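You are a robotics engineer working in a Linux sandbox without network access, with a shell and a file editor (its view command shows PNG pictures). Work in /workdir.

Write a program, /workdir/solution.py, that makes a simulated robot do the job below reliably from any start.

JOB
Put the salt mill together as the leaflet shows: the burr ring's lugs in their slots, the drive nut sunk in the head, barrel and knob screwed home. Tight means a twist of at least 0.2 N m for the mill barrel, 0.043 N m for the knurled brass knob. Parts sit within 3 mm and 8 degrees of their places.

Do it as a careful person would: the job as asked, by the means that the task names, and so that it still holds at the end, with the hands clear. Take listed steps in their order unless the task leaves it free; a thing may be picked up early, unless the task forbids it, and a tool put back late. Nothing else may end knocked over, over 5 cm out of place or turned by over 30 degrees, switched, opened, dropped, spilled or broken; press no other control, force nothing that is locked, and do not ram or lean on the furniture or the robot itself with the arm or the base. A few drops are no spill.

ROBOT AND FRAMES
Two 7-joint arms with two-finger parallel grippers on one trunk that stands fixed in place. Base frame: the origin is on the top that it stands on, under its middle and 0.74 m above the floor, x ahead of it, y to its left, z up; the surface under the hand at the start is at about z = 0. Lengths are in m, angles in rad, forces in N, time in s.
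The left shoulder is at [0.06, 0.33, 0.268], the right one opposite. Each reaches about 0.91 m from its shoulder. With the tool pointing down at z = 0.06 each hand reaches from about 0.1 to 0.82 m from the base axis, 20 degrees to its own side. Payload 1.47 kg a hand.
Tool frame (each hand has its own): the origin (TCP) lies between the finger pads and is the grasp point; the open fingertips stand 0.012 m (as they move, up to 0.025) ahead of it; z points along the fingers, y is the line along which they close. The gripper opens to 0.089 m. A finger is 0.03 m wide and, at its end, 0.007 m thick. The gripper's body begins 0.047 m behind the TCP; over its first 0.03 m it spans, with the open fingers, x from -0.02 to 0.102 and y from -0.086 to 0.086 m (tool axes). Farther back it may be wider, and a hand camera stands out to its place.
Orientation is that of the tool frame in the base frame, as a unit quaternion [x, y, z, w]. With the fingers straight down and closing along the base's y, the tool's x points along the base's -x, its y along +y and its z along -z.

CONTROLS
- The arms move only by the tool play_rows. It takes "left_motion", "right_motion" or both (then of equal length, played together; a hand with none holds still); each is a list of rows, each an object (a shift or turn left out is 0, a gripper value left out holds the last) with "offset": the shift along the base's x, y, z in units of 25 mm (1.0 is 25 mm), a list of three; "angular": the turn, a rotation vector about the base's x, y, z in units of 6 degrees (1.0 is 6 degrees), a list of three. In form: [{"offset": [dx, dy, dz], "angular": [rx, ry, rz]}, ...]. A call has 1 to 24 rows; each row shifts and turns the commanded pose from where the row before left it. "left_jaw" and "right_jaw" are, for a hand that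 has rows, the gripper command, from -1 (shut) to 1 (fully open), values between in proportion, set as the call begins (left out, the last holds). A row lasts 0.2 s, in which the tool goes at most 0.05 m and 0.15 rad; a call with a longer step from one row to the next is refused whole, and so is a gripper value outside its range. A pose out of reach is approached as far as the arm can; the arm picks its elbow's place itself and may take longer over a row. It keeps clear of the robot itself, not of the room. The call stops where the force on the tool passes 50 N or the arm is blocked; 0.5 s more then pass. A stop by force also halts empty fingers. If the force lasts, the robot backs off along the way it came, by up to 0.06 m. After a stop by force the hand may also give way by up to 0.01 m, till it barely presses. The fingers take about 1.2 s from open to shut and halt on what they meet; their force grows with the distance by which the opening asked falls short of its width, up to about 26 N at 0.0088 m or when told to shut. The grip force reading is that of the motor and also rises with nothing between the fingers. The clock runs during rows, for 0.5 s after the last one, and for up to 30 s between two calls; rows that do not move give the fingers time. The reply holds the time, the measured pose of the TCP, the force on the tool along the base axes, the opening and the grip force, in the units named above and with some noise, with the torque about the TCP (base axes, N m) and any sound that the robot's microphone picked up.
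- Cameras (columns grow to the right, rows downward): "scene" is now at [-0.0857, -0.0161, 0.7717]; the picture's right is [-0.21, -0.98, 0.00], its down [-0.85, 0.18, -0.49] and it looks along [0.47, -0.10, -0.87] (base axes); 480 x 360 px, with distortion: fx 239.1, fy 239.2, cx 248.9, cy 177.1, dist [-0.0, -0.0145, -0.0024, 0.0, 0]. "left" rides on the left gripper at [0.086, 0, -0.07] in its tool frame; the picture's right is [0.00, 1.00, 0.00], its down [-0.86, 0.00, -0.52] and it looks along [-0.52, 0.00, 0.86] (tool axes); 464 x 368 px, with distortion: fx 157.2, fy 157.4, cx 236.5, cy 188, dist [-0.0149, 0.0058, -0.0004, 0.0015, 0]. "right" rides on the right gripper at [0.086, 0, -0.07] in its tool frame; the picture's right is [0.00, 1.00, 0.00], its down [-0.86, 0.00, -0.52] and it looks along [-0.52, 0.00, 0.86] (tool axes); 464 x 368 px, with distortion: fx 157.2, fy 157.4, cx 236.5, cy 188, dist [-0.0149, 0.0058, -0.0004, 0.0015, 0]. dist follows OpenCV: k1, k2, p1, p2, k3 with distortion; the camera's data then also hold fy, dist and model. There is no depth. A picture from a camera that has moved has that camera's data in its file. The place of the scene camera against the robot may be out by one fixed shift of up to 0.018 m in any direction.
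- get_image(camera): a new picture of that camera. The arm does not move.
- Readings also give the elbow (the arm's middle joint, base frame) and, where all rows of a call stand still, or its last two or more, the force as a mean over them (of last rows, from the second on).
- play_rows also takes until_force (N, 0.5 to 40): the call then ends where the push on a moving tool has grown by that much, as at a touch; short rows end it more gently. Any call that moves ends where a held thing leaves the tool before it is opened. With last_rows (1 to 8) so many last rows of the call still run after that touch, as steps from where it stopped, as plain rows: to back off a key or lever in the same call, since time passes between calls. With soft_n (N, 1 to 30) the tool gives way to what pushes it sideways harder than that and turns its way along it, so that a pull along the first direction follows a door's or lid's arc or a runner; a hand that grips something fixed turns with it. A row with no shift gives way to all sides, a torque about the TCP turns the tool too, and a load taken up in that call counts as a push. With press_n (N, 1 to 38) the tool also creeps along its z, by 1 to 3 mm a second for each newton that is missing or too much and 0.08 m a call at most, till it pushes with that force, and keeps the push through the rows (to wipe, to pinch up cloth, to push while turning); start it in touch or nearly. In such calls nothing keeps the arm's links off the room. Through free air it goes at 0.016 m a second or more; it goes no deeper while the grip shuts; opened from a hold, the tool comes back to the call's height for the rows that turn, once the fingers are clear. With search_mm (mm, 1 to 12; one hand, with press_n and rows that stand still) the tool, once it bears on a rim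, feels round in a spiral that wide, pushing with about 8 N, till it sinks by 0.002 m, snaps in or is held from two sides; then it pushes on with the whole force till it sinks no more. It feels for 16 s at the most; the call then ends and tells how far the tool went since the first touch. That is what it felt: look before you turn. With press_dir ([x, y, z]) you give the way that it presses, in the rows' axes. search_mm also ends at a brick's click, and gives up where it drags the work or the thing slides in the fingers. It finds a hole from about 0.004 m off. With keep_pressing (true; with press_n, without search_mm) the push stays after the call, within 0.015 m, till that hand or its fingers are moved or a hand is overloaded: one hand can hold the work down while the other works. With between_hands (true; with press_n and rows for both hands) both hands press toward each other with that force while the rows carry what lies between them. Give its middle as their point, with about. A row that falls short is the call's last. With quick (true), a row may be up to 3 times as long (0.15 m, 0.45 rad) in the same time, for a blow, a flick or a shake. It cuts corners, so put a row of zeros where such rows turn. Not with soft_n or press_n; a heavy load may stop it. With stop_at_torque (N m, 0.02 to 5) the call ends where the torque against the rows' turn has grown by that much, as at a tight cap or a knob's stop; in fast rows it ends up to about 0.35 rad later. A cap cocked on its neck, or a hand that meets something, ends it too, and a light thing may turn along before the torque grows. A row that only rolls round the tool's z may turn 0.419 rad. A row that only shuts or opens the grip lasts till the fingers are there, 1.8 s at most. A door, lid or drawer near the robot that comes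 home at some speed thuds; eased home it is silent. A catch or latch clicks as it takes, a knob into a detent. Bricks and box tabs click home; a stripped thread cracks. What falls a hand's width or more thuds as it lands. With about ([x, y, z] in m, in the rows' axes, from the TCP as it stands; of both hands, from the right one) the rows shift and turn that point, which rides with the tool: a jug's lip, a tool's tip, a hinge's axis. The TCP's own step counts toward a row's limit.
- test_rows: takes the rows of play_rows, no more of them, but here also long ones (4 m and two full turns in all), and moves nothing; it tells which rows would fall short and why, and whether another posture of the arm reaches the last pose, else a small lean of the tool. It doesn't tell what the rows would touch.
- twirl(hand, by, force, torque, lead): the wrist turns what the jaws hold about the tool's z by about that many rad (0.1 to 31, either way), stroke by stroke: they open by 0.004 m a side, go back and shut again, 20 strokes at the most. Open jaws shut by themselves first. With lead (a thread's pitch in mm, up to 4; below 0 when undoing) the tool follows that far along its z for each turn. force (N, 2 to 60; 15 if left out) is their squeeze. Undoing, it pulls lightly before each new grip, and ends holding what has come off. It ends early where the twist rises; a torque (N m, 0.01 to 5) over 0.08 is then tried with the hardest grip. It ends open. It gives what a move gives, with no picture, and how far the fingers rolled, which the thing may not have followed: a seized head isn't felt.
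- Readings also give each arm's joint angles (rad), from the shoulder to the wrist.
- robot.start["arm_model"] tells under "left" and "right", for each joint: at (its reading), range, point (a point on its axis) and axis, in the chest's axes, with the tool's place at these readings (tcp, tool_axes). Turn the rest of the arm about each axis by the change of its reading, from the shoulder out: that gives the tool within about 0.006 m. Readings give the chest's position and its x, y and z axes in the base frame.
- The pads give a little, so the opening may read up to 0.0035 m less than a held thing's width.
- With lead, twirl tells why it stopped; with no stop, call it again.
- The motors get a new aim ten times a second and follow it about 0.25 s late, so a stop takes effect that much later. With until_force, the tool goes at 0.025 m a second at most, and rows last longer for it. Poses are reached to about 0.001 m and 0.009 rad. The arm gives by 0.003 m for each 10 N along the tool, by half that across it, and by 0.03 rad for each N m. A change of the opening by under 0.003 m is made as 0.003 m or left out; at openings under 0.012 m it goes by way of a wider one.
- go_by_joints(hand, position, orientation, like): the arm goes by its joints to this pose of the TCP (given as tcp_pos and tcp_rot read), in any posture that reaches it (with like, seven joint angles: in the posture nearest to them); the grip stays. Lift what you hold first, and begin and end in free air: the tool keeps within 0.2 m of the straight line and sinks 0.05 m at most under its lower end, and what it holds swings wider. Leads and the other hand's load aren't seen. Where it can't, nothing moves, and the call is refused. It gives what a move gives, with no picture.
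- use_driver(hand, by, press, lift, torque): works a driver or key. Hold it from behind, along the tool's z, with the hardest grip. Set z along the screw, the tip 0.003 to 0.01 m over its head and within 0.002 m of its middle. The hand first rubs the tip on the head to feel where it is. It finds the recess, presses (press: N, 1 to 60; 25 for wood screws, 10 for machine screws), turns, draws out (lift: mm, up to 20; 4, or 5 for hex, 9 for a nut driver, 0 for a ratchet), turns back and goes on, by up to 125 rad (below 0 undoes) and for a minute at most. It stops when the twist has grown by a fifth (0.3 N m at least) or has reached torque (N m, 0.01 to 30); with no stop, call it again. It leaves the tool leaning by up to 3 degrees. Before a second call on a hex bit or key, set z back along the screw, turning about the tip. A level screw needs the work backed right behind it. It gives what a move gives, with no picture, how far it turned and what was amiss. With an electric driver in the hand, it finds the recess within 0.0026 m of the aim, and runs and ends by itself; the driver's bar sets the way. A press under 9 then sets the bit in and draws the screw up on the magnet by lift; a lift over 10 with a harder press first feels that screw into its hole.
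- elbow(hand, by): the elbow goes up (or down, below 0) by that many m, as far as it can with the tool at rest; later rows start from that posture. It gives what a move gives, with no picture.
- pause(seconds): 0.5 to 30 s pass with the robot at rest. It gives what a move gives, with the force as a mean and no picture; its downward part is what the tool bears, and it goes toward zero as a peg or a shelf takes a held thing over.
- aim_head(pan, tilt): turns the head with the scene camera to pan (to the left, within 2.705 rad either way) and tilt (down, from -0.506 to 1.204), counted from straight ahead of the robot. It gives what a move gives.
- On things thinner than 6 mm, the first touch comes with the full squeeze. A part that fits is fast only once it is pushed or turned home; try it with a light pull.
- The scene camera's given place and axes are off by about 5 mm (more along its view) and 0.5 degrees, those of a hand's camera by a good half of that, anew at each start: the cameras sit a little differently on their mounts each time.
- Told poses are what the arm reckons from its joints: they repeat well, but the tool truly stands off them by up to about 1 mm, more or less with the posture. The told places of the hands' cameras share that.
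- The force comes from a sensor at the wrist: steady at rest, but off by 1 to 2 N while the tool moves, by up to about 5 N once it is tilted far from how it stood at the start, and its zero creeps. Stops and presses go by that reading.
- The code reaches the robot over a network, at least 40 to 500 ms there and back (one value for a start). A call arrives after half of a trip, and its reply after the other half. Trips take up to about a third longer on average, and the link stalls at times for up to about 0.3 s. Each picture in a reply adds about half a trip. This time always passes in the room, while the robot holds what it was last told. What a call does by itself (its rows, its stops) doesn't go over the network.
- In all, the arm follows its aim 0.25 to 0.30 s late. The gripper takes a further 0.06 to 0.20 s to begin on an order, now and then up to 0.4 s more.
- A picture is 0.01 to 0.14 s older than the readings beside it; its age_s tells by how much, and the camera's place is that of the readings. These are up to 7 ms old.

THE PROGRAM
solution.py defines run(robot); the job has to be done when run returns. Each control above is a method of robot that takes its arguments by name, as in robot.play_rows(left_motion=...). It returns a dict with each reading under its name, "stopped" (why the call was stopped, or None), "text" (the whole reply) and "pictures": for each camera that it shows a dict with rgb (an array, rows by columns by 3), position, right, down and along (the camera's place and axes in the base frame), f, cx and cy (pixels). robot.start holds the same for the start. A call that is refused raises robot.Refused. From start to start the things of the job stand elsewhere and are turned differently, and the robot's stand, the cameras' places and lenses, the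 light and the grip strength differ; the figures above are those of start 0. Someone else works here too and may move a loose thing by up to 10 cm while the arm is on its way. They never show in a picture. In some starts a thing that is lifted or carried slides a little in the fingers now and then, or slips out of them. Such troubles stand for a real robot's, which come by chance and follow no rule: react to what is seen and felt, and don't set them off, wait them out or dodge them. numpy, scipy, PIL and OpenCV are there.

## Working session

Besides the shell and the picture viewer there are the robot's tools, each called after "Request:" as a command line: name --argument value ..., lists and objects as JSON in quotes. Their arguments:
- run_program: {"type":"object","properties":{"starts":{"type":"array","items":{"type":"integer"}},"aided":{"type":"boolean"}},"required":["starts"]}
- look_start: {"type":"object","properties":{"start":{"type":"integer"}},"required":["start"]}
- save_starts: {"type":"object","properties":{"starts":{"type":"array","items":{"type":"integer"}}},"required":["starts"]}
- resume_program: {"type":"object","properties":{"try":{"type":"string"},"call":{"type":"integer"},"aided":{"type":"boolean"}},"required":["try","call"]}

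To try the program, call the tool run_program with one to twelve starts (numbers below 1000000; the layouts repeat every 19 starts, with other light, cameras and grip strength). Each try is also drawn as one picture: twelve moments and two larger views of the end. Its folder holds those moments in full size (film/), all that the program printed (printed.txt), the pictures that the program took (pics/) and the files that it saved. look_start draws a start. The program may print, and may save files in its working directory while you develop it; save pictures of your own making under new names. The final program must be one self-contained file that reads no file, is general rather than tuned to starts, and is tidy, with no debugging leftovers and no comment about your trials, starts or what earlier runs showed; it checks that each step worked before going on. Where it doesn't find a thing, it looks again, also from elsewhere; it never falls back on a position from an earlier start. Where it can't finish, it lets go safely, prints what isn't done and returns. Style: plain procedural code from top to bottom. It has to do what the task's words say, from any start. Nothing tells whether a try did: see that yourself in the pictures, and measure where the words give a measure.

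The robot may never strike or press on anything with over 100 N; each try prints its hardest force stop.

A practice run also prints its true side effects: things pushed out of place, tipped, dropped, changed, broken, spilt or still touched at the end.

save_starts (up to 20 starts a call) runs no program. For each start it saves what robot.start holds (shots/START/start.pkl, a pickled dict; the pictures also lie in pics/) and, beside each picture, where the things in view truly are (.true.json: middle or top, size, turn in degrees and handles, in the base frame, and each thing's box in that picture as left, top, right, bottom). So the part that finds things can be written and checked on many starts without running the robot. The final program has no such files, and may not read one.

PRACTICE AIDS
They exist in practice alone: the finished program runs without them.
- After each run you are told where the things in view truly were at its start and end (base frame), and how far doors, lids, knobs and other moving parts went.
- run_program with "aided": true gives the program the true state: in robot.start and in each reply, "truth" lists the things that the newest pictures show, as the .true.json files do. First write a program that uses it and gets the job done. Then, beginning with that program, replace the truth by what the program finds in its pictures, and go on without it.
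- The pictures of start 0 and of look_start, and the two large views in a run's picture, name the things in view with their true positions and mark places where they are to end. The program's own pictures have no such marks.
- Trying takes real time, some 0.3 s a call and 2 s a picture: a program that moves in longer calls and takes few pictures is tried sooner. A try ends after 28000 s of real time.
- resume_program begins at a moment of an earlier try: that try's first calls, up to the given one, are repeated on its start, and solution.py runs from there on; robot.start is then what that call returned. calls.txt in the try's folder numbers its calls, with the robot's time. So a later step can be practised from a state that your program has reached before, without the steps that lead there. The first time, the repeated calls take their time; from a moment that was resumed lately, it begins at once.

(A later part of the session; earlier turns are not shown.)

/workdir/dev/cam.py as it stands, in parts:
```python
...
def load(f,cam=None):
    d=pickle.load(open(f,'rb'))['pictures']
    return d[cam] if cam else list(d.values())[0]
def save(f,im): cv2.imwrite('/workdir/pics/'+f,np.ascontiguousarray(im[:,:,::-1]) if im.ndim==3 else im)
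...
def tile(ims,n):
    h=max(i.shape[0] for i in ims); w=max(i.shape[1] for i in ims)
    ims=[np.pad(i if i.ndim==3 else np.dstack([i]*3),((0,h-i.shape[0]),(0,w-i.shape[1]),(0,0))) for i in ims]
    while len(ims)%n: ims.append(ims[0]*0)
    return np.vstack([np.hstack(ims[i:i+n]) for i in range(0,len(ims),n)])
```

```bash
cd /workdir && ls -la . dev runs && cat dev/base1.py && cat dev/cam.py
```

```text
.:
total 40
drwxr-xr-x  7 agent agent 4096 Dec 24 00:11 .
drwxr-xr-x 22 root  root  4096 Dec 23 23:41 ..
drwxr-xr-x  2 agent agent 4096 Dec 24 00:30 dev
drwxr-xr-x  2 agent agent 4096 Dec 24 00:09 pics
drwxr-xr-x 18 agent agent 4096 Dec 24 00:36 runs
drwxr-xr-x 21 agent agent 4096 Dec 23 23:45 shots
-rw-r--r--  1 agent agent 5141 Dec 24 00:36 solution.py
drwxr-xr-x  3 agent agent 4096 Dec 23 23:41 start0

dev:
total 64
drwxr-xr-x 2 agent agent  4096 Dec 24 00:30 .
drwxr-xr-x 7 agent agent  4096 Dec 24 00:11 ..
-rw-r--r-- 1 agent agent  1998 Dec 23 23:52 base0.py
-rw-r--r-- 1 agent agent  4490 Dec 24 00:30 base1.py
-rw-r--r-- 1 agent agent  2137 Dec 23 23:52 cam.py
-rw-r--r-- 1 agent agent  1013 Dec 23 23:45 layouts.py
-rw-r--r-- 1 agent agent 10397 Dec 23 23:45 layouts.txt
-rw-r--r-- 1 agent agent   810 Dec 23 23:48 leaf.py
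-rw-r--r-- 1 agent agent   392 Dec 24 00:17 sheet.py
-rw-r--r-- 1 agent agent   977 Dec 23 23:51 v1.py
-rw-r--r-- 1 agent agent   366 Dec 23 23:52 v2.py
-rw-r--r-- 1 agent agent   201 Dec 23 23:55 v3.py
-rw-r--r-- 1 agent agent   939 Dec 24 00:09 v4.py

runs:
total 72
drwxr-xr-x 18 agent agent 4096 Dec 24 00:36 .
drwxr-xr-x  7 agent agent 4096 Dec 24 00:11 ..
drwxr-xr-x  3 agent agent 4096 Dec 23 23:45 002_start1
drwxr-xr-x  4 agent agent 4096 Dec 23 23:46 003_start0
drwxr-xr-x  4 agent agent 4096 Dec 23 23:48 004_start0
drwxr-xr-x  4 agent agent 4096 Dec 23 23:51 005_start0
drwxr-xr-x  4 agent agent 4096 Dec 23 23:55 006_start0
drwxr-xr-x  4 agent agent 4096 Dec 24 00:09 007_start0
drwxr-xr-x  4 agent agent 4096 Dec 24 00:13 008_start16
drwxr-xr-x  4 agent agent 4096 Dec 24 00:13 008_start2
drwxr-xr-x  4 agent agent 4096 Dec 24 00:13 008_start7
drwxr-xr-x  4 agent agent 4096 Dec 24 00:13 008_start8
drwxr-xr-x  4 agent agent 4096 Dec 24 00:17 009_start0
drwxr-xr-x  4 agent agent 4096 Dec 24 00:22 010_start0
drwxr-xr-x  4 agent agent 4096 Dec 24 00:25 011_start0
drwxr-xr-x  4 agent agent 4096 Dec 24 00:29 012_start0
drwxr-xr-x  4 agent agent 4096 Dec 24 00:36 013_start0
drwxr-xr-x  4 agent agent 4096 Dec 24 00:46 014_start0
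import pickle, time
import numpy as np, cv2
from scipy.spatial.transform import Rotation as Rot
S={'T':{},'cmd':{},'n':{}}
DOWN=np.diag([-1.,1.,-1.]); UP=np.array([0,0,1.]); CAM=np.array([0.086,0,-0.07])
LOG=open('log.txt','w')
def log(*a): print(*a,file=LOG,flush=True)
def rv(v): return Rot.from_rotvec(np.asarray(v,float)).as_matrix()
def rz(a): return rv([0,0,a])
def tool(yaw,tilt=0): return rz(np.radians(yaw))@DOWN@rv([0,-np.radians(tilt),0])
def note(r):
    if 'left_tcp_pos' in r: S['r']=r
    for t in r.get('truth') or []:
        if t['name']!='ball knob': S['T'][t['name'].split()[-1]]=t
    S['calls']=S.get('calls',-1)+1
    return r
def pose(h):
    r=S['r']; return np.array(r[h+'_tcp_pos']),Rot.from_quat(r[h+'_tcp_rot']).as_matrix()
def resync(h): S['cmd'][h]=pose(h); S['n'][h]=0
STD=None
def show(tag='',h='right'):
    r=S['r']; p,R=pose(h)
    log(S['calls'],tag,'t',r['time'],np.round(p*1000,1),'yaw %.1f'%np.degrees(np.arctan2(-R[0,1],R[1,1])),'F',r[h+'_wrist_force'],'M',r[h+'_moment'],'w',r[h+'_width'],'g',r[h+'_gripper_force'],'q7',r[h+'_joint angles'][6],
        [l.replace('the force on the tool changed by as much as was asked; the commanded pose now lies on the row\'s line, as far along as the tool got','TOUCH') for l in r['text'].split('\n') if not l.startswith(('left_','right_','time','chest','head pan','right joints','left joints','truth','stops so'))] or '')
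def tr(*ns):
    for n in ns:
        t=S['T'].get(n)
        if t: log('   T',n,t['centre'],t['yaw'],t['tilt'],t['foot_top_z'],{k:v for k,v in t.items() if k not in('name','centre','size','yaw','tilt','foot_top_z','box')} or '')
def go(p=None,R=None,h='right',step=0.045,astep=0.14,jaw=None,still=0,**kw):
    p0,R0=S['cmd'][h]
    p=p0 if p is None else np.array(p,float); R=R0 if R is None else R
    d=p-p0; w=Rot.from_matrix(R@R0.T).as_rotvec()
    n=max(1,int(np.ceil(max(np.linalg.norm(d)/step,np.linalg.norm(w)/astep))))
    rows=[{'offset':list(d/n/0.025),'angular':list(np.degrees(w)/n/6)}]*n+[{}]*still
    for i in range(0,len(rows),24):
        a={h+'_motion':rows[i:i+24]}
        if jaw is not None: a[h+'_jaw']=jw(jaw)
        r=note(S['robot'].play_rows(**a,**kw))
        if 'out of reach' in r['text']: show('SHORT',h)
        if r['stopped']:
            if not kw: show('STOP',h)
            break
    if r['stopped'] or 'press_n' in kw: resync(h)
    elif np.linalg.norm(d)>0.002 and not kw and np.linalg.norm(pose(h)[0]-p)<0.004:
        S['n'][h]+=1; k=1/S['n'][h]; pm,Rm=pose(h)
        S['cmd'][h]=(p+k*(pm-p),rv(k*Rot.from_matrix(Rm@R.T).as_rotvec())@R)
    else: S['cmd'][h]=(p,R)
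    return r
def jw(w): return float(np.clip(w/0.0445-1,-1,1))
def grip(w,h='right'): return note(S['robot'].play_rows(**{h+'_motion':[{}],h+'_jaw':jw(w)}))
def snap(name,c='right'):
    r=note(S['robot'].get_image(camera=c))
    pickle.dump({**S['r'],**r},open('%03d_%s.pkl'%(S['calls'],name),'wb'))
    return r['pictures'][c]
def goj(p,R,h='right',q7=None):
    s=1 if h=='right' else -1
    az=np.arctan2(p[1]+.33*s,p[0]-.06); yaw=np.arctan2(-R[0,1],R[1,1])
    like=[s*az,0,0,2,0,1.2,s*((az-yaw)%(2*np.pi)-np.pi) if q7 is None else q7]
    r=note(S['robot'].go_by_joints(hand=h,position=list(p),orientation=list(Rot.from_matrix(R).as_quat()),like=like))
    S['cmd'][h]=(np.array(p,float),R); S['n'][h]=3
    return r
def tipz(w): return np.sqrt(0.055**2-(0.0355-(0.0889-w)/2)**2)-0.030
def begin(robot):
    S['robot']=robot; note(robot.start); resync('left'); resync('right')
def cur(h='right'): return S['cmd'][h][0]
def pick(n,R,zt,w,gx=0,close=0,high=0.2):
    """zt: height where the finger end crosses the axis. returns offset: part bottom centre in tool frame"""
    def at():
        c=S['T'][n]['centre']; return np.array([c[0],c[1],zt])-R@[gx,0,tipz(w)]
    p=at(); goj([p[0],p[1],high],R)
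    go(p+UP*0.04,R,jaw=w+0.018); snap('above_'+n)
    if np.linalg.norm(at()-p)>0.002: p=at(); go(p+UP*0.04,R)
    go(p,R,step=0.02); grip(close); show('shut '+n); pm,Rm=pose('right'); c=S['T'][n]['centre']
    off=Rm.T@(np.array([c[0],c[1],0])-pm); off[1]=0
    go([p[0],p[1],high],R,still=2); show('lifted')
    return off
def turn(deg,n,dz=0,**kw):
    p,R=S['cmd']['right']
    r=note(S['robot'].play_rows(right_motion=[{'angular':[0,0,-deg/n/6],'offset':[0,0,-dz/n/0.025]}]*n,**kw))
    S['cmd']['right']=(p-UP*dz,rz(-np.radians(deg))@R)
    if r['stopped']: resync('right')
    return r
def bottom(off): p,R=pose('right'); log('   bottom',np.round((p+R@off)*1000,1))
import numpy as np,cv2,pickle
def proj(c,P):
    P=np.asarray(P,float); d=P-c['position']
    z=d@c['along']; x=d@c['right']/z; y=d@c['down']/z
    k1,k2,p1,p2,k3=c['dist']; r2=x*x+y*y; g=1+k1*r2+k2*r2*r2+k3*r2**3
    return np.stack([c['cx']+c['f']*(x*g+2*p1*x*y+p2*(r2+2*x*x)),c['cy']+c['fy']*(y*g+p1*(r2+2*y*y)+2*p2*x*y)],-1)
def warp(c,P):
    uv=proj(c,P).astype(np.float32)
    return cv2.remap(c['rgb'],uv[...,0],uv[...,1],cv2.INTER_CUBIC)
def load(f,cam=None):
    d=pickle.load(open(f,'rb'))['pictures']
    return d[cam] if cam else list(d.values())[0]
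def save(f,im): cv2.imwrite('/workdir/pics/'+f,np.ascontiguousarray(im[:,:,::-1]) if im.ndim==3 else im)
def plane(c,o,eu,ev,ur,vr,res,gridmm=10):
    """rectified view; u to the right, v down; ranges in mm"""
    U,V=np.meshgrid(np.arange(ur[0],ur[1],res),np.arange(vr[0],vr[1],res))
    im=warp(c,np.asarray(o)+U[...,None]*np.asarray(eu)/1000+V[...,None]*np.asarray(ev)/1000).copy()
    if gridmm:
        g=im.copy()
        for u in range(int(np.ceil(ur[0]/gridmm))*gridmm,int(ur[1]),gridmm):
            x=int(round((u-ur[0])/res)); cv2.line(g,(x,0),(x,im.shape[0]),(0,255,255),1)
        for v in range(int(np.ceil(vr[0]/gridmm))*gridmm,int(vr[1]),gridmm):
            y=int(round((v-vr[0])/res)); cv2.line(g,(0,y),(im.shape[1],y),(0,255,255),1)
        im=cv2.addWeighted(im,.75,g,.25,0)
        for u in range(int(np.ceil(ur[0]/gridmm))*gridmm,int(ur[1]),gridmm):
            cv2.putText(im,str(u),(int((u-ur[0])/res)+1,10),0,.33,(255,0,0),1)
        for v in range(int(np.ceil(vr[0]/gridmm))*gridmm,int(vr[1]),gridmm):
            cv2.putText(im,str(v),(0,int((v-vr[0])/res)-1),0,.33,(255,0,0),1)
    return im
from scipy.spatial.transform import Rotation as Rot
def tcp(r,h): return np.array(r[h+'_tcp_pos']),Rot.from_quat(r[h+'_tcp_rot']).as_matrix()
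def tile(ims,n):
    h=max(i.shape[0] for i in ims); w=max(i.shape[1] for i in ims)
    ims=[np.pad(i if i.ndim==3 else np.dstack([i]*3),((0,h-i.shape[0]),(0,w-i.shape[1]),(0,0))) for i in ims]
    while len(ims)%n: ims.append(ims[0]*0)
    return np.vstack([np.hstack(ims[i:i+n]) for i in range(0,len(ims),n)])
```

```bash
cd /workdir && cat solution.py | sed -n '/^def run/,$p' && cat dev/layouts.py dev/sheet.py && ls runs/008_start2 runs/014_start0 shots/0
```

```text
def run(robot):
    begin(robot); T=S['T']
    go(cur()+UP*0.0)
    for i in range(5):
        back(); turn(300,14,0.0012); show('turn'); snap('t'); tr('knob','nut','head')
        go(cur()+UP*0.0005)
    back()
    for f in (0,3,3,3,3):
        go(cur()-UP*f/1000,still=3); show('push')
        for i in range(3):
            turn(12,4); note(robot.pause(seconds=0.6)); show('turn')
        snap('t'); tr('knob','nut','head','foot')
    go(cur()+UP*0.009); show('ease'); grip(0.032); go(cur()+UP*0.06)
import json,glob,pickle,numpy as np,cv2
L={}
for s in range(19):
    d={}
    for c in ['scene','left','right']:
        for t in json.load(open(f'/workdir/shots/{s}/pics/000_{c}.true.json'))['things']:
            d[t['name']]=t
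    L[s]=d
if __name__=='__main__':
    names=sorted({n for d in L.values() for n in d})
    print(names)
    N=['mill foot','mill spindle','spindle rest','mill spring','burr ring','brass band','guide bush','mill head','hexagon drive nut','mill barrel','knurled brass knob','salt mill leaflet']
    for n in N:
        print(n,{(tuple(L[s][n]['size']),L[s][n]['tilt'],L[s][n]['centre'][2]) for s in L if n in L[s]})
        print('   ',' '.join(f"{s}:({L[s][n]['centre'][0]*1000:.0f},{L[s][n]['centre'][1]*1000:.0f}"+(f",{L[s][n]['yaw']:.0f}" if n in('mill spindle','spindle rest','salt mill leaflet') else '')+")" for s in L if n in L[s]))
    for n in names:
        if n not in N: print(n,{(tuple(L[s][n].get('centre',())),tuple(L[s][n].get('size',()))) for s in L if n in L[s]})
import sys,glob; sys.path.insert(0,'/workdir/dev')
from cam import *
D=sys.argv[1]; fs=sorted(glob.glob(D+'/*.pkl'))
if len(sys.argv)>2: fs=[f for f in fs if any(k in f.split('/')[-1] for k in sys.argv[2:])]
ims=[]
for f in fs:
    im=load(f)['rgb'][:300,80:400].copy(); cv2.putText(im,f.split('/')[-1][:-4],(2,12),0,.45,(0,255,255),1); ims.append(im)
save('v.png',tile(ims,min(5,len(ims))))
runs/008_start2:
calls.txt
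film
film.png
pics
printed.txt
solution.py
sv0.pkl
sv1.pkl
sv10.pkl
sv11.pkl
sv2.pkl
sv3.pkl
sv4.pkl
sv5.pkl
sv6.pkl
sv7.pkl
sv8.pkl
sv9.pkl

runs/014_start0:
006_t.pkl
012_t.pkl
018_t.pkl
024_t.pkl
030_t.pkl
042_t.pkl
050_t.pkl
058_t.pkl
066_t.pkl
074_t.pkl
calls.txt
film
film.png
log.txt
pics
printed.txt
solution.py

shots/0:
pics
start.pkl
```

```bash
cd /workdir && cat dev/layouts.txt | cut -c1-700 | head -40; python3 - <<'E'
import pickle
d=pickle.load(open('shots/0/start.pkl','rb'))
print(d.keys()); print(d['arm_model']); print({k:v for k,v in d['pictures']['right'].items() if k!='rgb'})
E
cat runs/014_start0/log.txt | cut -c1-220 | tail -50
```

```text
ball knob
   0 [0.25, 0.31, 0.015] [0.028, 0.028, 0.03] -90.0 0 {'foot_top_z': [0.0, 0.03]}
   6 [0.25, 0.31, 0.015] [0.028, 0.028, 0.03] -90.0 0 {'foot_top_z': [0.0, 0.03]}
   9 [0.25, 0.31, 0.015] [0.028, 0.028, 0.03] -90.0 0 {'foot_top_z': [0.0, 0.03]}
   14 [0.25, 0.26, 0.015] [0.028, 0.028, 0.03] -90.0 0 {'foot_top_z': [0.0, 0.03]}
   16 [0.25, 0.11, 0.015] [0.028, 0.028, 0.03] -90.0 0 {'foot_top_z': [0.0, 0.03]}
brass band
   0 [0.236, -0.08, 0.004] [0.053, 0.053, 0.008] 24.0 0 {'foot_top_z': [0.0, 0.008]}
   1 [0.274, -0.022, 0.004] [0.053, 0.053, 0.008] -151.0 0 {'foot_top_z': [0.0, 0.008]}
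   2 [0.436, 0.078, 0.004] [0.053, 0.053, 0.008] 172.0 0 {'foot_top_z': [0.0, 0.008]}
   3 [0.209, -0.048, 0.004] [0.053, 0.053, 0.008] 50.0 0 {'foot_top_z': [0.0, 0.008]}
   4 [0.263, -0.027, 0.004] [0.053, 0.053, 0.008] -38.0 0 {'foot_top_z': [0.0, 0.008]}
   5 [0.412, 0.1, 0.004] [0.053, 0.053, 0.008] -107.0 0 {'foot_top_z': [0.0, 0.008]}
   6 [0.46, 0.152, 0.004] [0.053, 0.053, 0.008] 134.0 0 {'foot_top_z': [0.0, 0.008]}
   7 [0.141, -0.179, 0.004] [0.053, 0.053, 0.008] -47.0 0 {'foot_top_z': [0.0, 0.008]}
   8 [0.233, -0.149, 0.004] [0.053, 0.053, 0.008] -78.0 0 {'foot_top_z': [0.0, 0.008]}
   9 [0.368, 0.175, 0.004] [0.053, 0.053, 0.008] -129.0 0 {'foot_top_z': [0.0, 0.008]}
   10 [0.262, -0.313, 0.004] [0.053, 0.053, 0.008] 14.0 0 {'foot_top_z': [0.0, 0.008]}
   11 [0.441, 0.113, 0.004] [0.053, 0.053, 0.008] -98.0 0 {'foot_top_z': [0.0, 0.008]}
   12 [0.309, -0.057, 0.004] [0.053, 0.053, 0.008] -117.0 0 {'foot_top_z': [0.0, 0.008]}
   13 [0.393, 0.177, 0.004] [0.053, 0.053, 0.008] -155.0 0 {'foot_top_z': [0.0, 0.008]}
   14 [0.368, -0.051, 0.004] [0.053, 0.053, 0.008] -37.0 0 {'foot_top_z': [0.0, 0.008]}
   15 [0.307, -0.214, 0.004] [0.053, 0.053, 0.008] -101.0 0 {'foot_top_z': [0.0, 0.008]}
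   16 [0.366, -0.095, 0.004] [0.053, 0.053, 0.008] -86.0 0 {'foot_top_z': [0.0, 0.008]}
   17 [0.193, -0.082, 0.004] [0.053, 0.053, 0.008] -170.0 0 {'foot_top_z': [0.0, 0.008]}
   18 [0.461, 0.031, 0.004] [0.053, 0.053, 0.008] -90.0 0 {'foot_top_z': [0.0, 0.008]}
burr ring
   0 [0.464, 0.008, 0.014] [0.041, 0.032, 0.028] 114.0 0 {'foot_top_z': [0.0, 0.028]}
   1 [0.336, 0.106, 0.014] [0.041, 0.032, 0.028] -158.0 0 {'foot_top_z': [0.0, 0.028]}
   2 [0.206, -0.091, 0.014] [0.041, 0.032, 0.028] 126.0 0 {'foot_top_z': [0.0, 0.028]}
   3 [0.348, 0.166, 0.014] [0.041, 0.032, 0.028] -20.0 0 {'foot_top_z': [0.0, 0.028]}
   4 [0.183, -0.063, 0.014] [0.041, 0.032, 0.028] -73.0 0 {'foot_top_z': [0.0, 0.028]}
   5 [0.267, -0.261, 0.014] [0.041, 0.032, 0.028] -29.0 0 {'foot_top_z': [0.0, 0.028]}
   6 [0.386, 0.098, 0.014] [0.041, 0.032, 0.028] 176.0 0 {'foot_top_z': [0.0, 0.028]}
   7 [0.278, -0.212, 0.014] [0.041, 0.032, 0.028] 178.0 0 {'foot_top_z': [0.0, 0.028]}
   8 [0.232, -0.039, 0.014] [0.041, 0.032, 0.028] -12.0 0 {'foot_top_z': [0.0, 0.028]}
   9 [0.333, -0.043, 0.014] [0.041, 0.032, 0.028] 4.0 0 {'foot_top_z': [0.0, 0.028]}
   10 [0.368, -0.062, 0.014] [0.041, 0.032, 0.028] -95.0 0 {'foot_top_z': [0.0, 0.028]}
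   11 [0.293, -0.177, 0.014] [0.041, 0.032, 0.028] -32.0 0 {'foot_top_z': [0.0, 0.028]}
   12 [0.206, 0.036, 0.014] [0.041, 0.032, 0.028] 30.0 0 {'foot_top_z': [0.0, 0.028]}
dict_keys(['stopped', 'text', 'time', 'left_tcp_pos', 'left_tcp_rot', 'left_wrist_force', 'left_moment', 'left_width', 'left_gripper_force', 'left_joint angles', 'left_elbow', 'right_tcp_pos', 'right_tcp_rot', 'right_wrist_force', 'right_moment', 'right_width', 'right_gripper_force', 'right_joint angles', 'right_elbow', 'chest position', 'chest axes', 'head pan, tilt', 'pictures', 'arm_model'])
{'left': {'at': [1.0732, -0.4873, -0.42394, 2.21203, -0.19722, 1.38213, -2.41013], 'range': [[-3.05433, 3.05433], [-2.02458, 2.05949], [-3.05433, 3.05433], [-0.05236, 3.15905], [-3.05433, 3.05433], [-1.65806, 3.10669], [-3.05433, 3.05433]], 'point': [[0.06, 0.33, 0.0], [0.06, 0.33, 0.0], [-0.0055, 0.4505, 0.2589], [0.0337, 0.4237, 0.2813], [0.3049, 0.2009, 0.2921], [0.3049, 0.2009, 0.2921], [0.3616, 0.1501, 0.1952]], 'axis': [[0.0, 0.0, -1.0], [0.8787, 0.4774, 0.0], [0.2235, -0.4114, -0.8836], [0.6274, 0.7545, -0.1926], [-0.7315, 0.6558, 0.1865], [0.6675, 0.7446, -0.0001], [-0.0008, 0.0008, 1.0]], 'slides': [False, False, False, False, False, False, False], 'tcp': [0.3617, 0.15, 0.0454], 'tool_axes': [[-1.0, -0.0005, -0.0008], [-0.0005, 1.0, -0.0008], [0.0008, -0.0008, -1.0]]}, 'right': {'at': [1.44025, -0.42377, -0.89605, 2.18166, -0.34488, 1.25332, -2.44014], 'range': [[-3.05433, 3.05433], [-2.02458, 2.05949], [-3.05433, 3.05433], [-0.05236, 3.15905], [-3.05433, 3.05433], [-1.65806, 3.10669], [-3.05433, 3.05433]], 'point': [[0.06, -0.33, 0.0], [0.06, -0.33, 0.0], [0.0443, -0.4494, 0.2671], [0.0889, -0.4251, 0.2806], [0.3717, -0.2205, 0.2429], [0.3717, -0.2205, 0.2429], [0.4297, -0.1714, 0.1459]], 'axis': [[0.0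, 0.0, 1.0], [-0.9915, 0.1301, 0.0], [-0.0535, -0.4077, 0.9116], [-0.5268, 0.787, 0.3211], [0.7256, 0.6131, -0.3124], [-0.6454, 0.7638, -0.0001], [-0.0002, -0.0003, -1.0]], 'slides': [False, False, False, False, False, False, False], 'tcp': [0.4297, -0.1715, -0.0039], 'tool_axes': [[-1.0, -0.0002, 0.0002], [-0.0002, 1.0, -0.0003], [-0.0002, -0.0003, -1.0]]}}
{'position': array([ 0.3436, -0.1728,  0.334 ]), 'right': array([7.e-04, 1.e+00, 9.e-04]), 'down': array([ 0.8558, -0.0011,  0.5173]), 'along': array([ 5.173e-01,  4.000e-04, -8.558e-01]), 'f': 157.2, 'cx': 236.5, 'cy': 188.0, 'fy': 157.4, 'dist': array([-0.0149,  0.0058, -0.0004,  0.0015,  0.    ]), 'model': 'radial', 'age_s': 0.023}
   T knob [0.201, 0.083, 0.167] -80.0 0 [0.157, 0.177] 
   T nut [0.201, 0.083, 0.149] -119.0 0 [0.142, 0.156] 
   T head [0.201, 0.083, 0.13] 66.0 0 [0.111, 0.148] 
28 back t 389.1 [201.1  82.9 181.3] yaw 54.7 F [-0.2, 0.1, -0.1] M [-0.01, -0.01, -0.01] w 0.0199 g 25.4 q7 -2.882 
29 turn t 392.5 [200.9  82.6 181.2] yaw 114.6 F [-0.2, -0.8, 2.9] M [-0.13, 0.03, 0.0] w 0.0199 g 26.2 q7 2.344 
   T knob [0.201, 0.082, 0.167] -20.0 0 [0.157, 0.177] 
   T nut [0.201, 0.082, 0.149] -55.0 0 [0.142, 0.156] 
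   T head [0.201, 0.082, 0.13] 130.0 0 [0.111, 0.148] 
34 back t 399.6 [200.8  82.7 180.4] yaw 55.3 F [0.1, 0.2, -0.1] M [-0.01, 0.02, -0.02] w 0.0208 g 25.6 q7 -2.892 
35 push t 401.1 [200.8  82.7 180.4] yaw 55.3 F [0.2, 0.1, -0.3] M [-0.02, 0.03, -0.02] w 0.0208 g 25.8 q7 -2.892 
37 turn t 403.8 [200.7  82.7 180.4] yaw 43.3 F [-0.3, 0.2, 0.1] M [-0.02, -0.02, -0.01] w 0.0208 g 26.2 q7 -2.684 
39 turn t 406.4 [200.8  82.7 180.4] yaw 31.4 F [-0.2, -0.1, -0.1] M [0.03, -0.03, -0.01] w 0.0208 g 26.0 q7 -2.478 
41 turn t 409.1 [200.9  82.6 180.4] yaw 19.2 F [0.0, 0.3, 0.0] M [-0.04, 0.0, 0.0] w 0.0208 g 25.7 q7 -2.264 
   T knob [0.201, 0.083, 0.167] -57.0 0 [0.157, 0.177] 
   T nut [0.201, 0.083, 0.149] -91.0 0 [0.142, 0.156] 
   T head [0.201, 0.083, 0.13] 93.0 0 [0.111, 0.148] 
   T foot [0.201, 0.082, 0.015] -75.0 0 [0.0, 0.03] 
43 push t 410.8 [201.1  83.  180.3] yaw 19.2 F [-0.9, -1.8, 5.7] M [-0.14, 0.06, -0.01] w 0.0208 g 26.0 q7 -2.264 
45 turn t 413.5 [201.4  83.5 180.3] yaw 7.2 F [-0.4, -0.8, 5.0] M [-0.07, 0.05, -0.01] w 0.0208 g 26.3 q7 -2.053 
47 turn t 416.2 [201.4  83.6 180.3] yaw -4.5 F [-0.8, -2.0, 5.8] M [-0.14, 0.06, 0.02] w 0.0208 g 26.0 q7 -1.852 
49 turn t 418.9 [201.4  83.2 180.3] yaw -16.4 F [-0.6, -1.0, 5.4] M [-0.08, 0.02, 0.01] w 0.0208 g 25.6 q7 -1.641 
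   T knob [0.201, 0.083, 0.167] -92.0 0 [0.157, 0.177] 
   T nut [0.201, 0.083, 0.149] -117.0 0 [0.142, 0.156] 
   T head [0.201, 0.083, 0.13] 68.0 0 [0.111, 0.148] 
   T foot [0.201, 0.083, 0.015] -76.0 0 [0.0, 0.03] 
51 push t 420.5 [201.7  83.8 180.2] yaw -16.4 F [-1.5, -3.0, 11.0] M [-0.17, 0.08, 0.02] w 0.0208 g 26.0 q7 -1.641 
53 turn t 423.2 [200.7  84.3 180.1] yaw -28.7 F [-2.2, -1.3, 10.6] M [-0.17, 0.12, 0.02] w 0.0208 g 25.7 q7 -1.431 
55 turn t 425.9 [201.   84.4 180. ] yaw -40.5 F [-2.6, -1.2, 10.5] M [-0.15, 0.11, 0.02] w 0.0208 g 26.0 q7 -1.223 
57 turn t 428.6 [200.7  84.7 179.9] yaw -52.5 F [-1.7, -1.7, 10.4] M [-0.16, 0.07, 0.03] w 0.0208 g 25.5 q7 -1.011 
   T knob [0.201, 0.085, 0.167] -128.0 0 [0.157, 0.177] 
   T nut [0.2, 0.085, 0.15] -153.0 1 [0.142, 0.157] 
   T head [0.2, 0.085, 0.13] 32.0 1 [0.111, 0.149] 
   T foot [0.2, 0.085, 0.015] -81.0 0 [0.0, 0.03] 
59 push t 430.3 [201.   84.9 179.9] yaw -52.5 F [-2.9, -2.4, 14.1] M [-0.21, 0.13, 0.01] w 0.0208 g 25.9 q7 -1.012 
61 turn t 433.0 [200.9  85.5 179.8] yaw -64.6 F [-2.5, -0.8, 13.1] M [-0.08, 0.12, 0.02] w 0.0208 g 26.0 q7 -0.799 
63 turn t 435.7 [200.7  85.7 179.8] yaw -76.6 F [-2.8, -1.1, 13.3] M [-0.05, 0.13, 0.02] w 0.0208 g 25.9 q7 -0.588 
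65 turn t 438.4 [200.8  85.7 179.7] yaw -88.7 F [-2.8, -1.0, 13.2] M [-0.05, 0.11, 0.02] w 0.0208 g 25.4 q7 -0.382 
   T knob [0.201, 0.086, 0.167] -164.0 0 [0.156, 0.177] 
   T nut [0.201, 0.086, 0.15] 172.0 1 [0.142, 0.157] 
   T head [0.2, 0.086, 0.13] -3.0 1 [0.111, 0.149] 
   T foot [0.2, 0.086, 0.015] -85.0 0 [0.0, 0.03] 
67 push t 440.0 [200.7  86.4 179.8] yaw -88.7 F [-3.5, -2.5, 18.8] M [-0.11, 0.18, 0.0] w 0.0208 g 26.1 q7 -0.382 
69 turn t 442.7 [200.6  86.4 179.1] yaw -100.6 F [-3.0, -1.3, 18.3] M [-0.06, 0.15, 0.01] w 0.0208 g 26.1 q7 -0.176 
71 turn t 445.4 [200.6  86.4 178.9] yaw -112.6 F [-3.2, -0.9, 16.8] M [-0.05, 0.09, 0.03] w 0.0208 g 25.7 q7 0.037 
73 turn t 448.1 [200.3  86.3 178.7] yaw -124.3 F [-2.9, -0.4, 16.6] M [-0.08, 0.1, 0.02] w 0.0208 g 25.8 q7 0.239 
   T knob [0.201, 0.087, 0.167] 164.0 0 [0.156, 0.177] 
   T nut [0.201, 0.087, 0.149] 141.0 0 [0.142, 0.156] 
   T head [0.2, 0.087, 0.13] -34.0 0 [0.111, 0.149] 
   T foot [0.2, 0.087, 0.015] -86.0 0 [0.0, 0.03] 
75 ease t 449.1 [200.2  84.  179.1] yaw -124.5 F [-0.4, 2.4, 1.8] M [0.21, 0.03, 0.0] w 0.0208 g 25.9 q7 0.234 
```

View /workdir/start0/pics/000_scene.png

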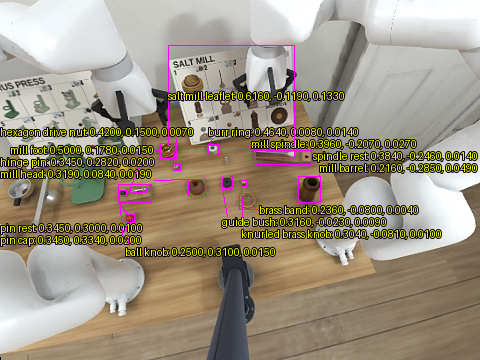

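View /workdir/runs/014_start0/film.png

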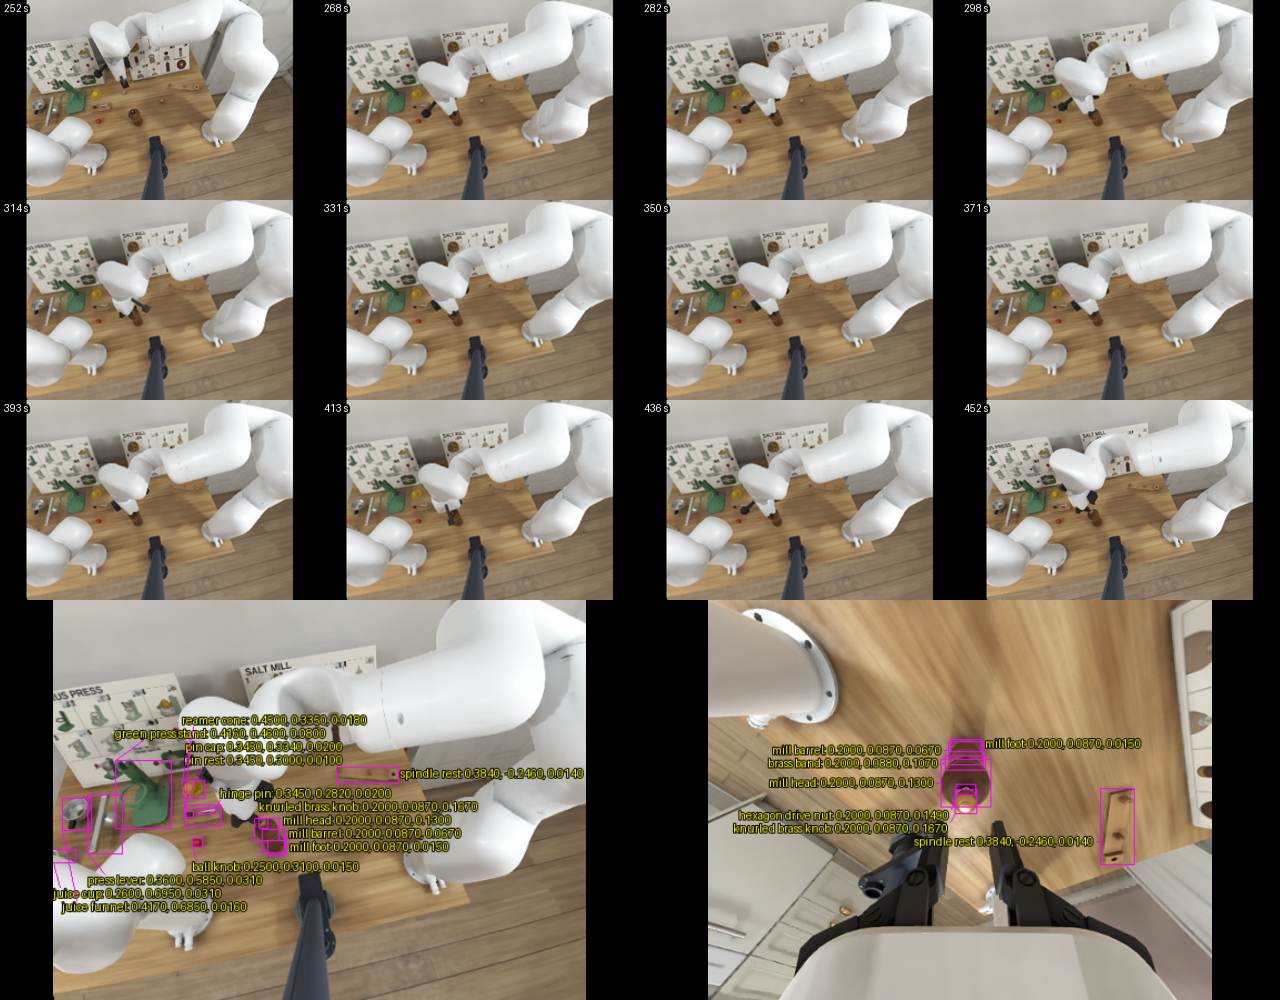

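```bash
cd /workdir && python3 - <<'E'
import sys; sys.path.insert(0,'dev')
from cam import *
ims=[]
for s in (2,7,8,16):
    for i in (0,5,6,9): ims.append(load(f'runs/008_start{s}/sv{i}.pkl')['rgb'])
save('v.png',tile(ims,4))
ims=[load(f'shots/{s}/start.pkl','right')['rgb'][::1,::1] for s in range(12)]
save('v2.png',tile(ims,4))
E
```

```text
(no output)
```

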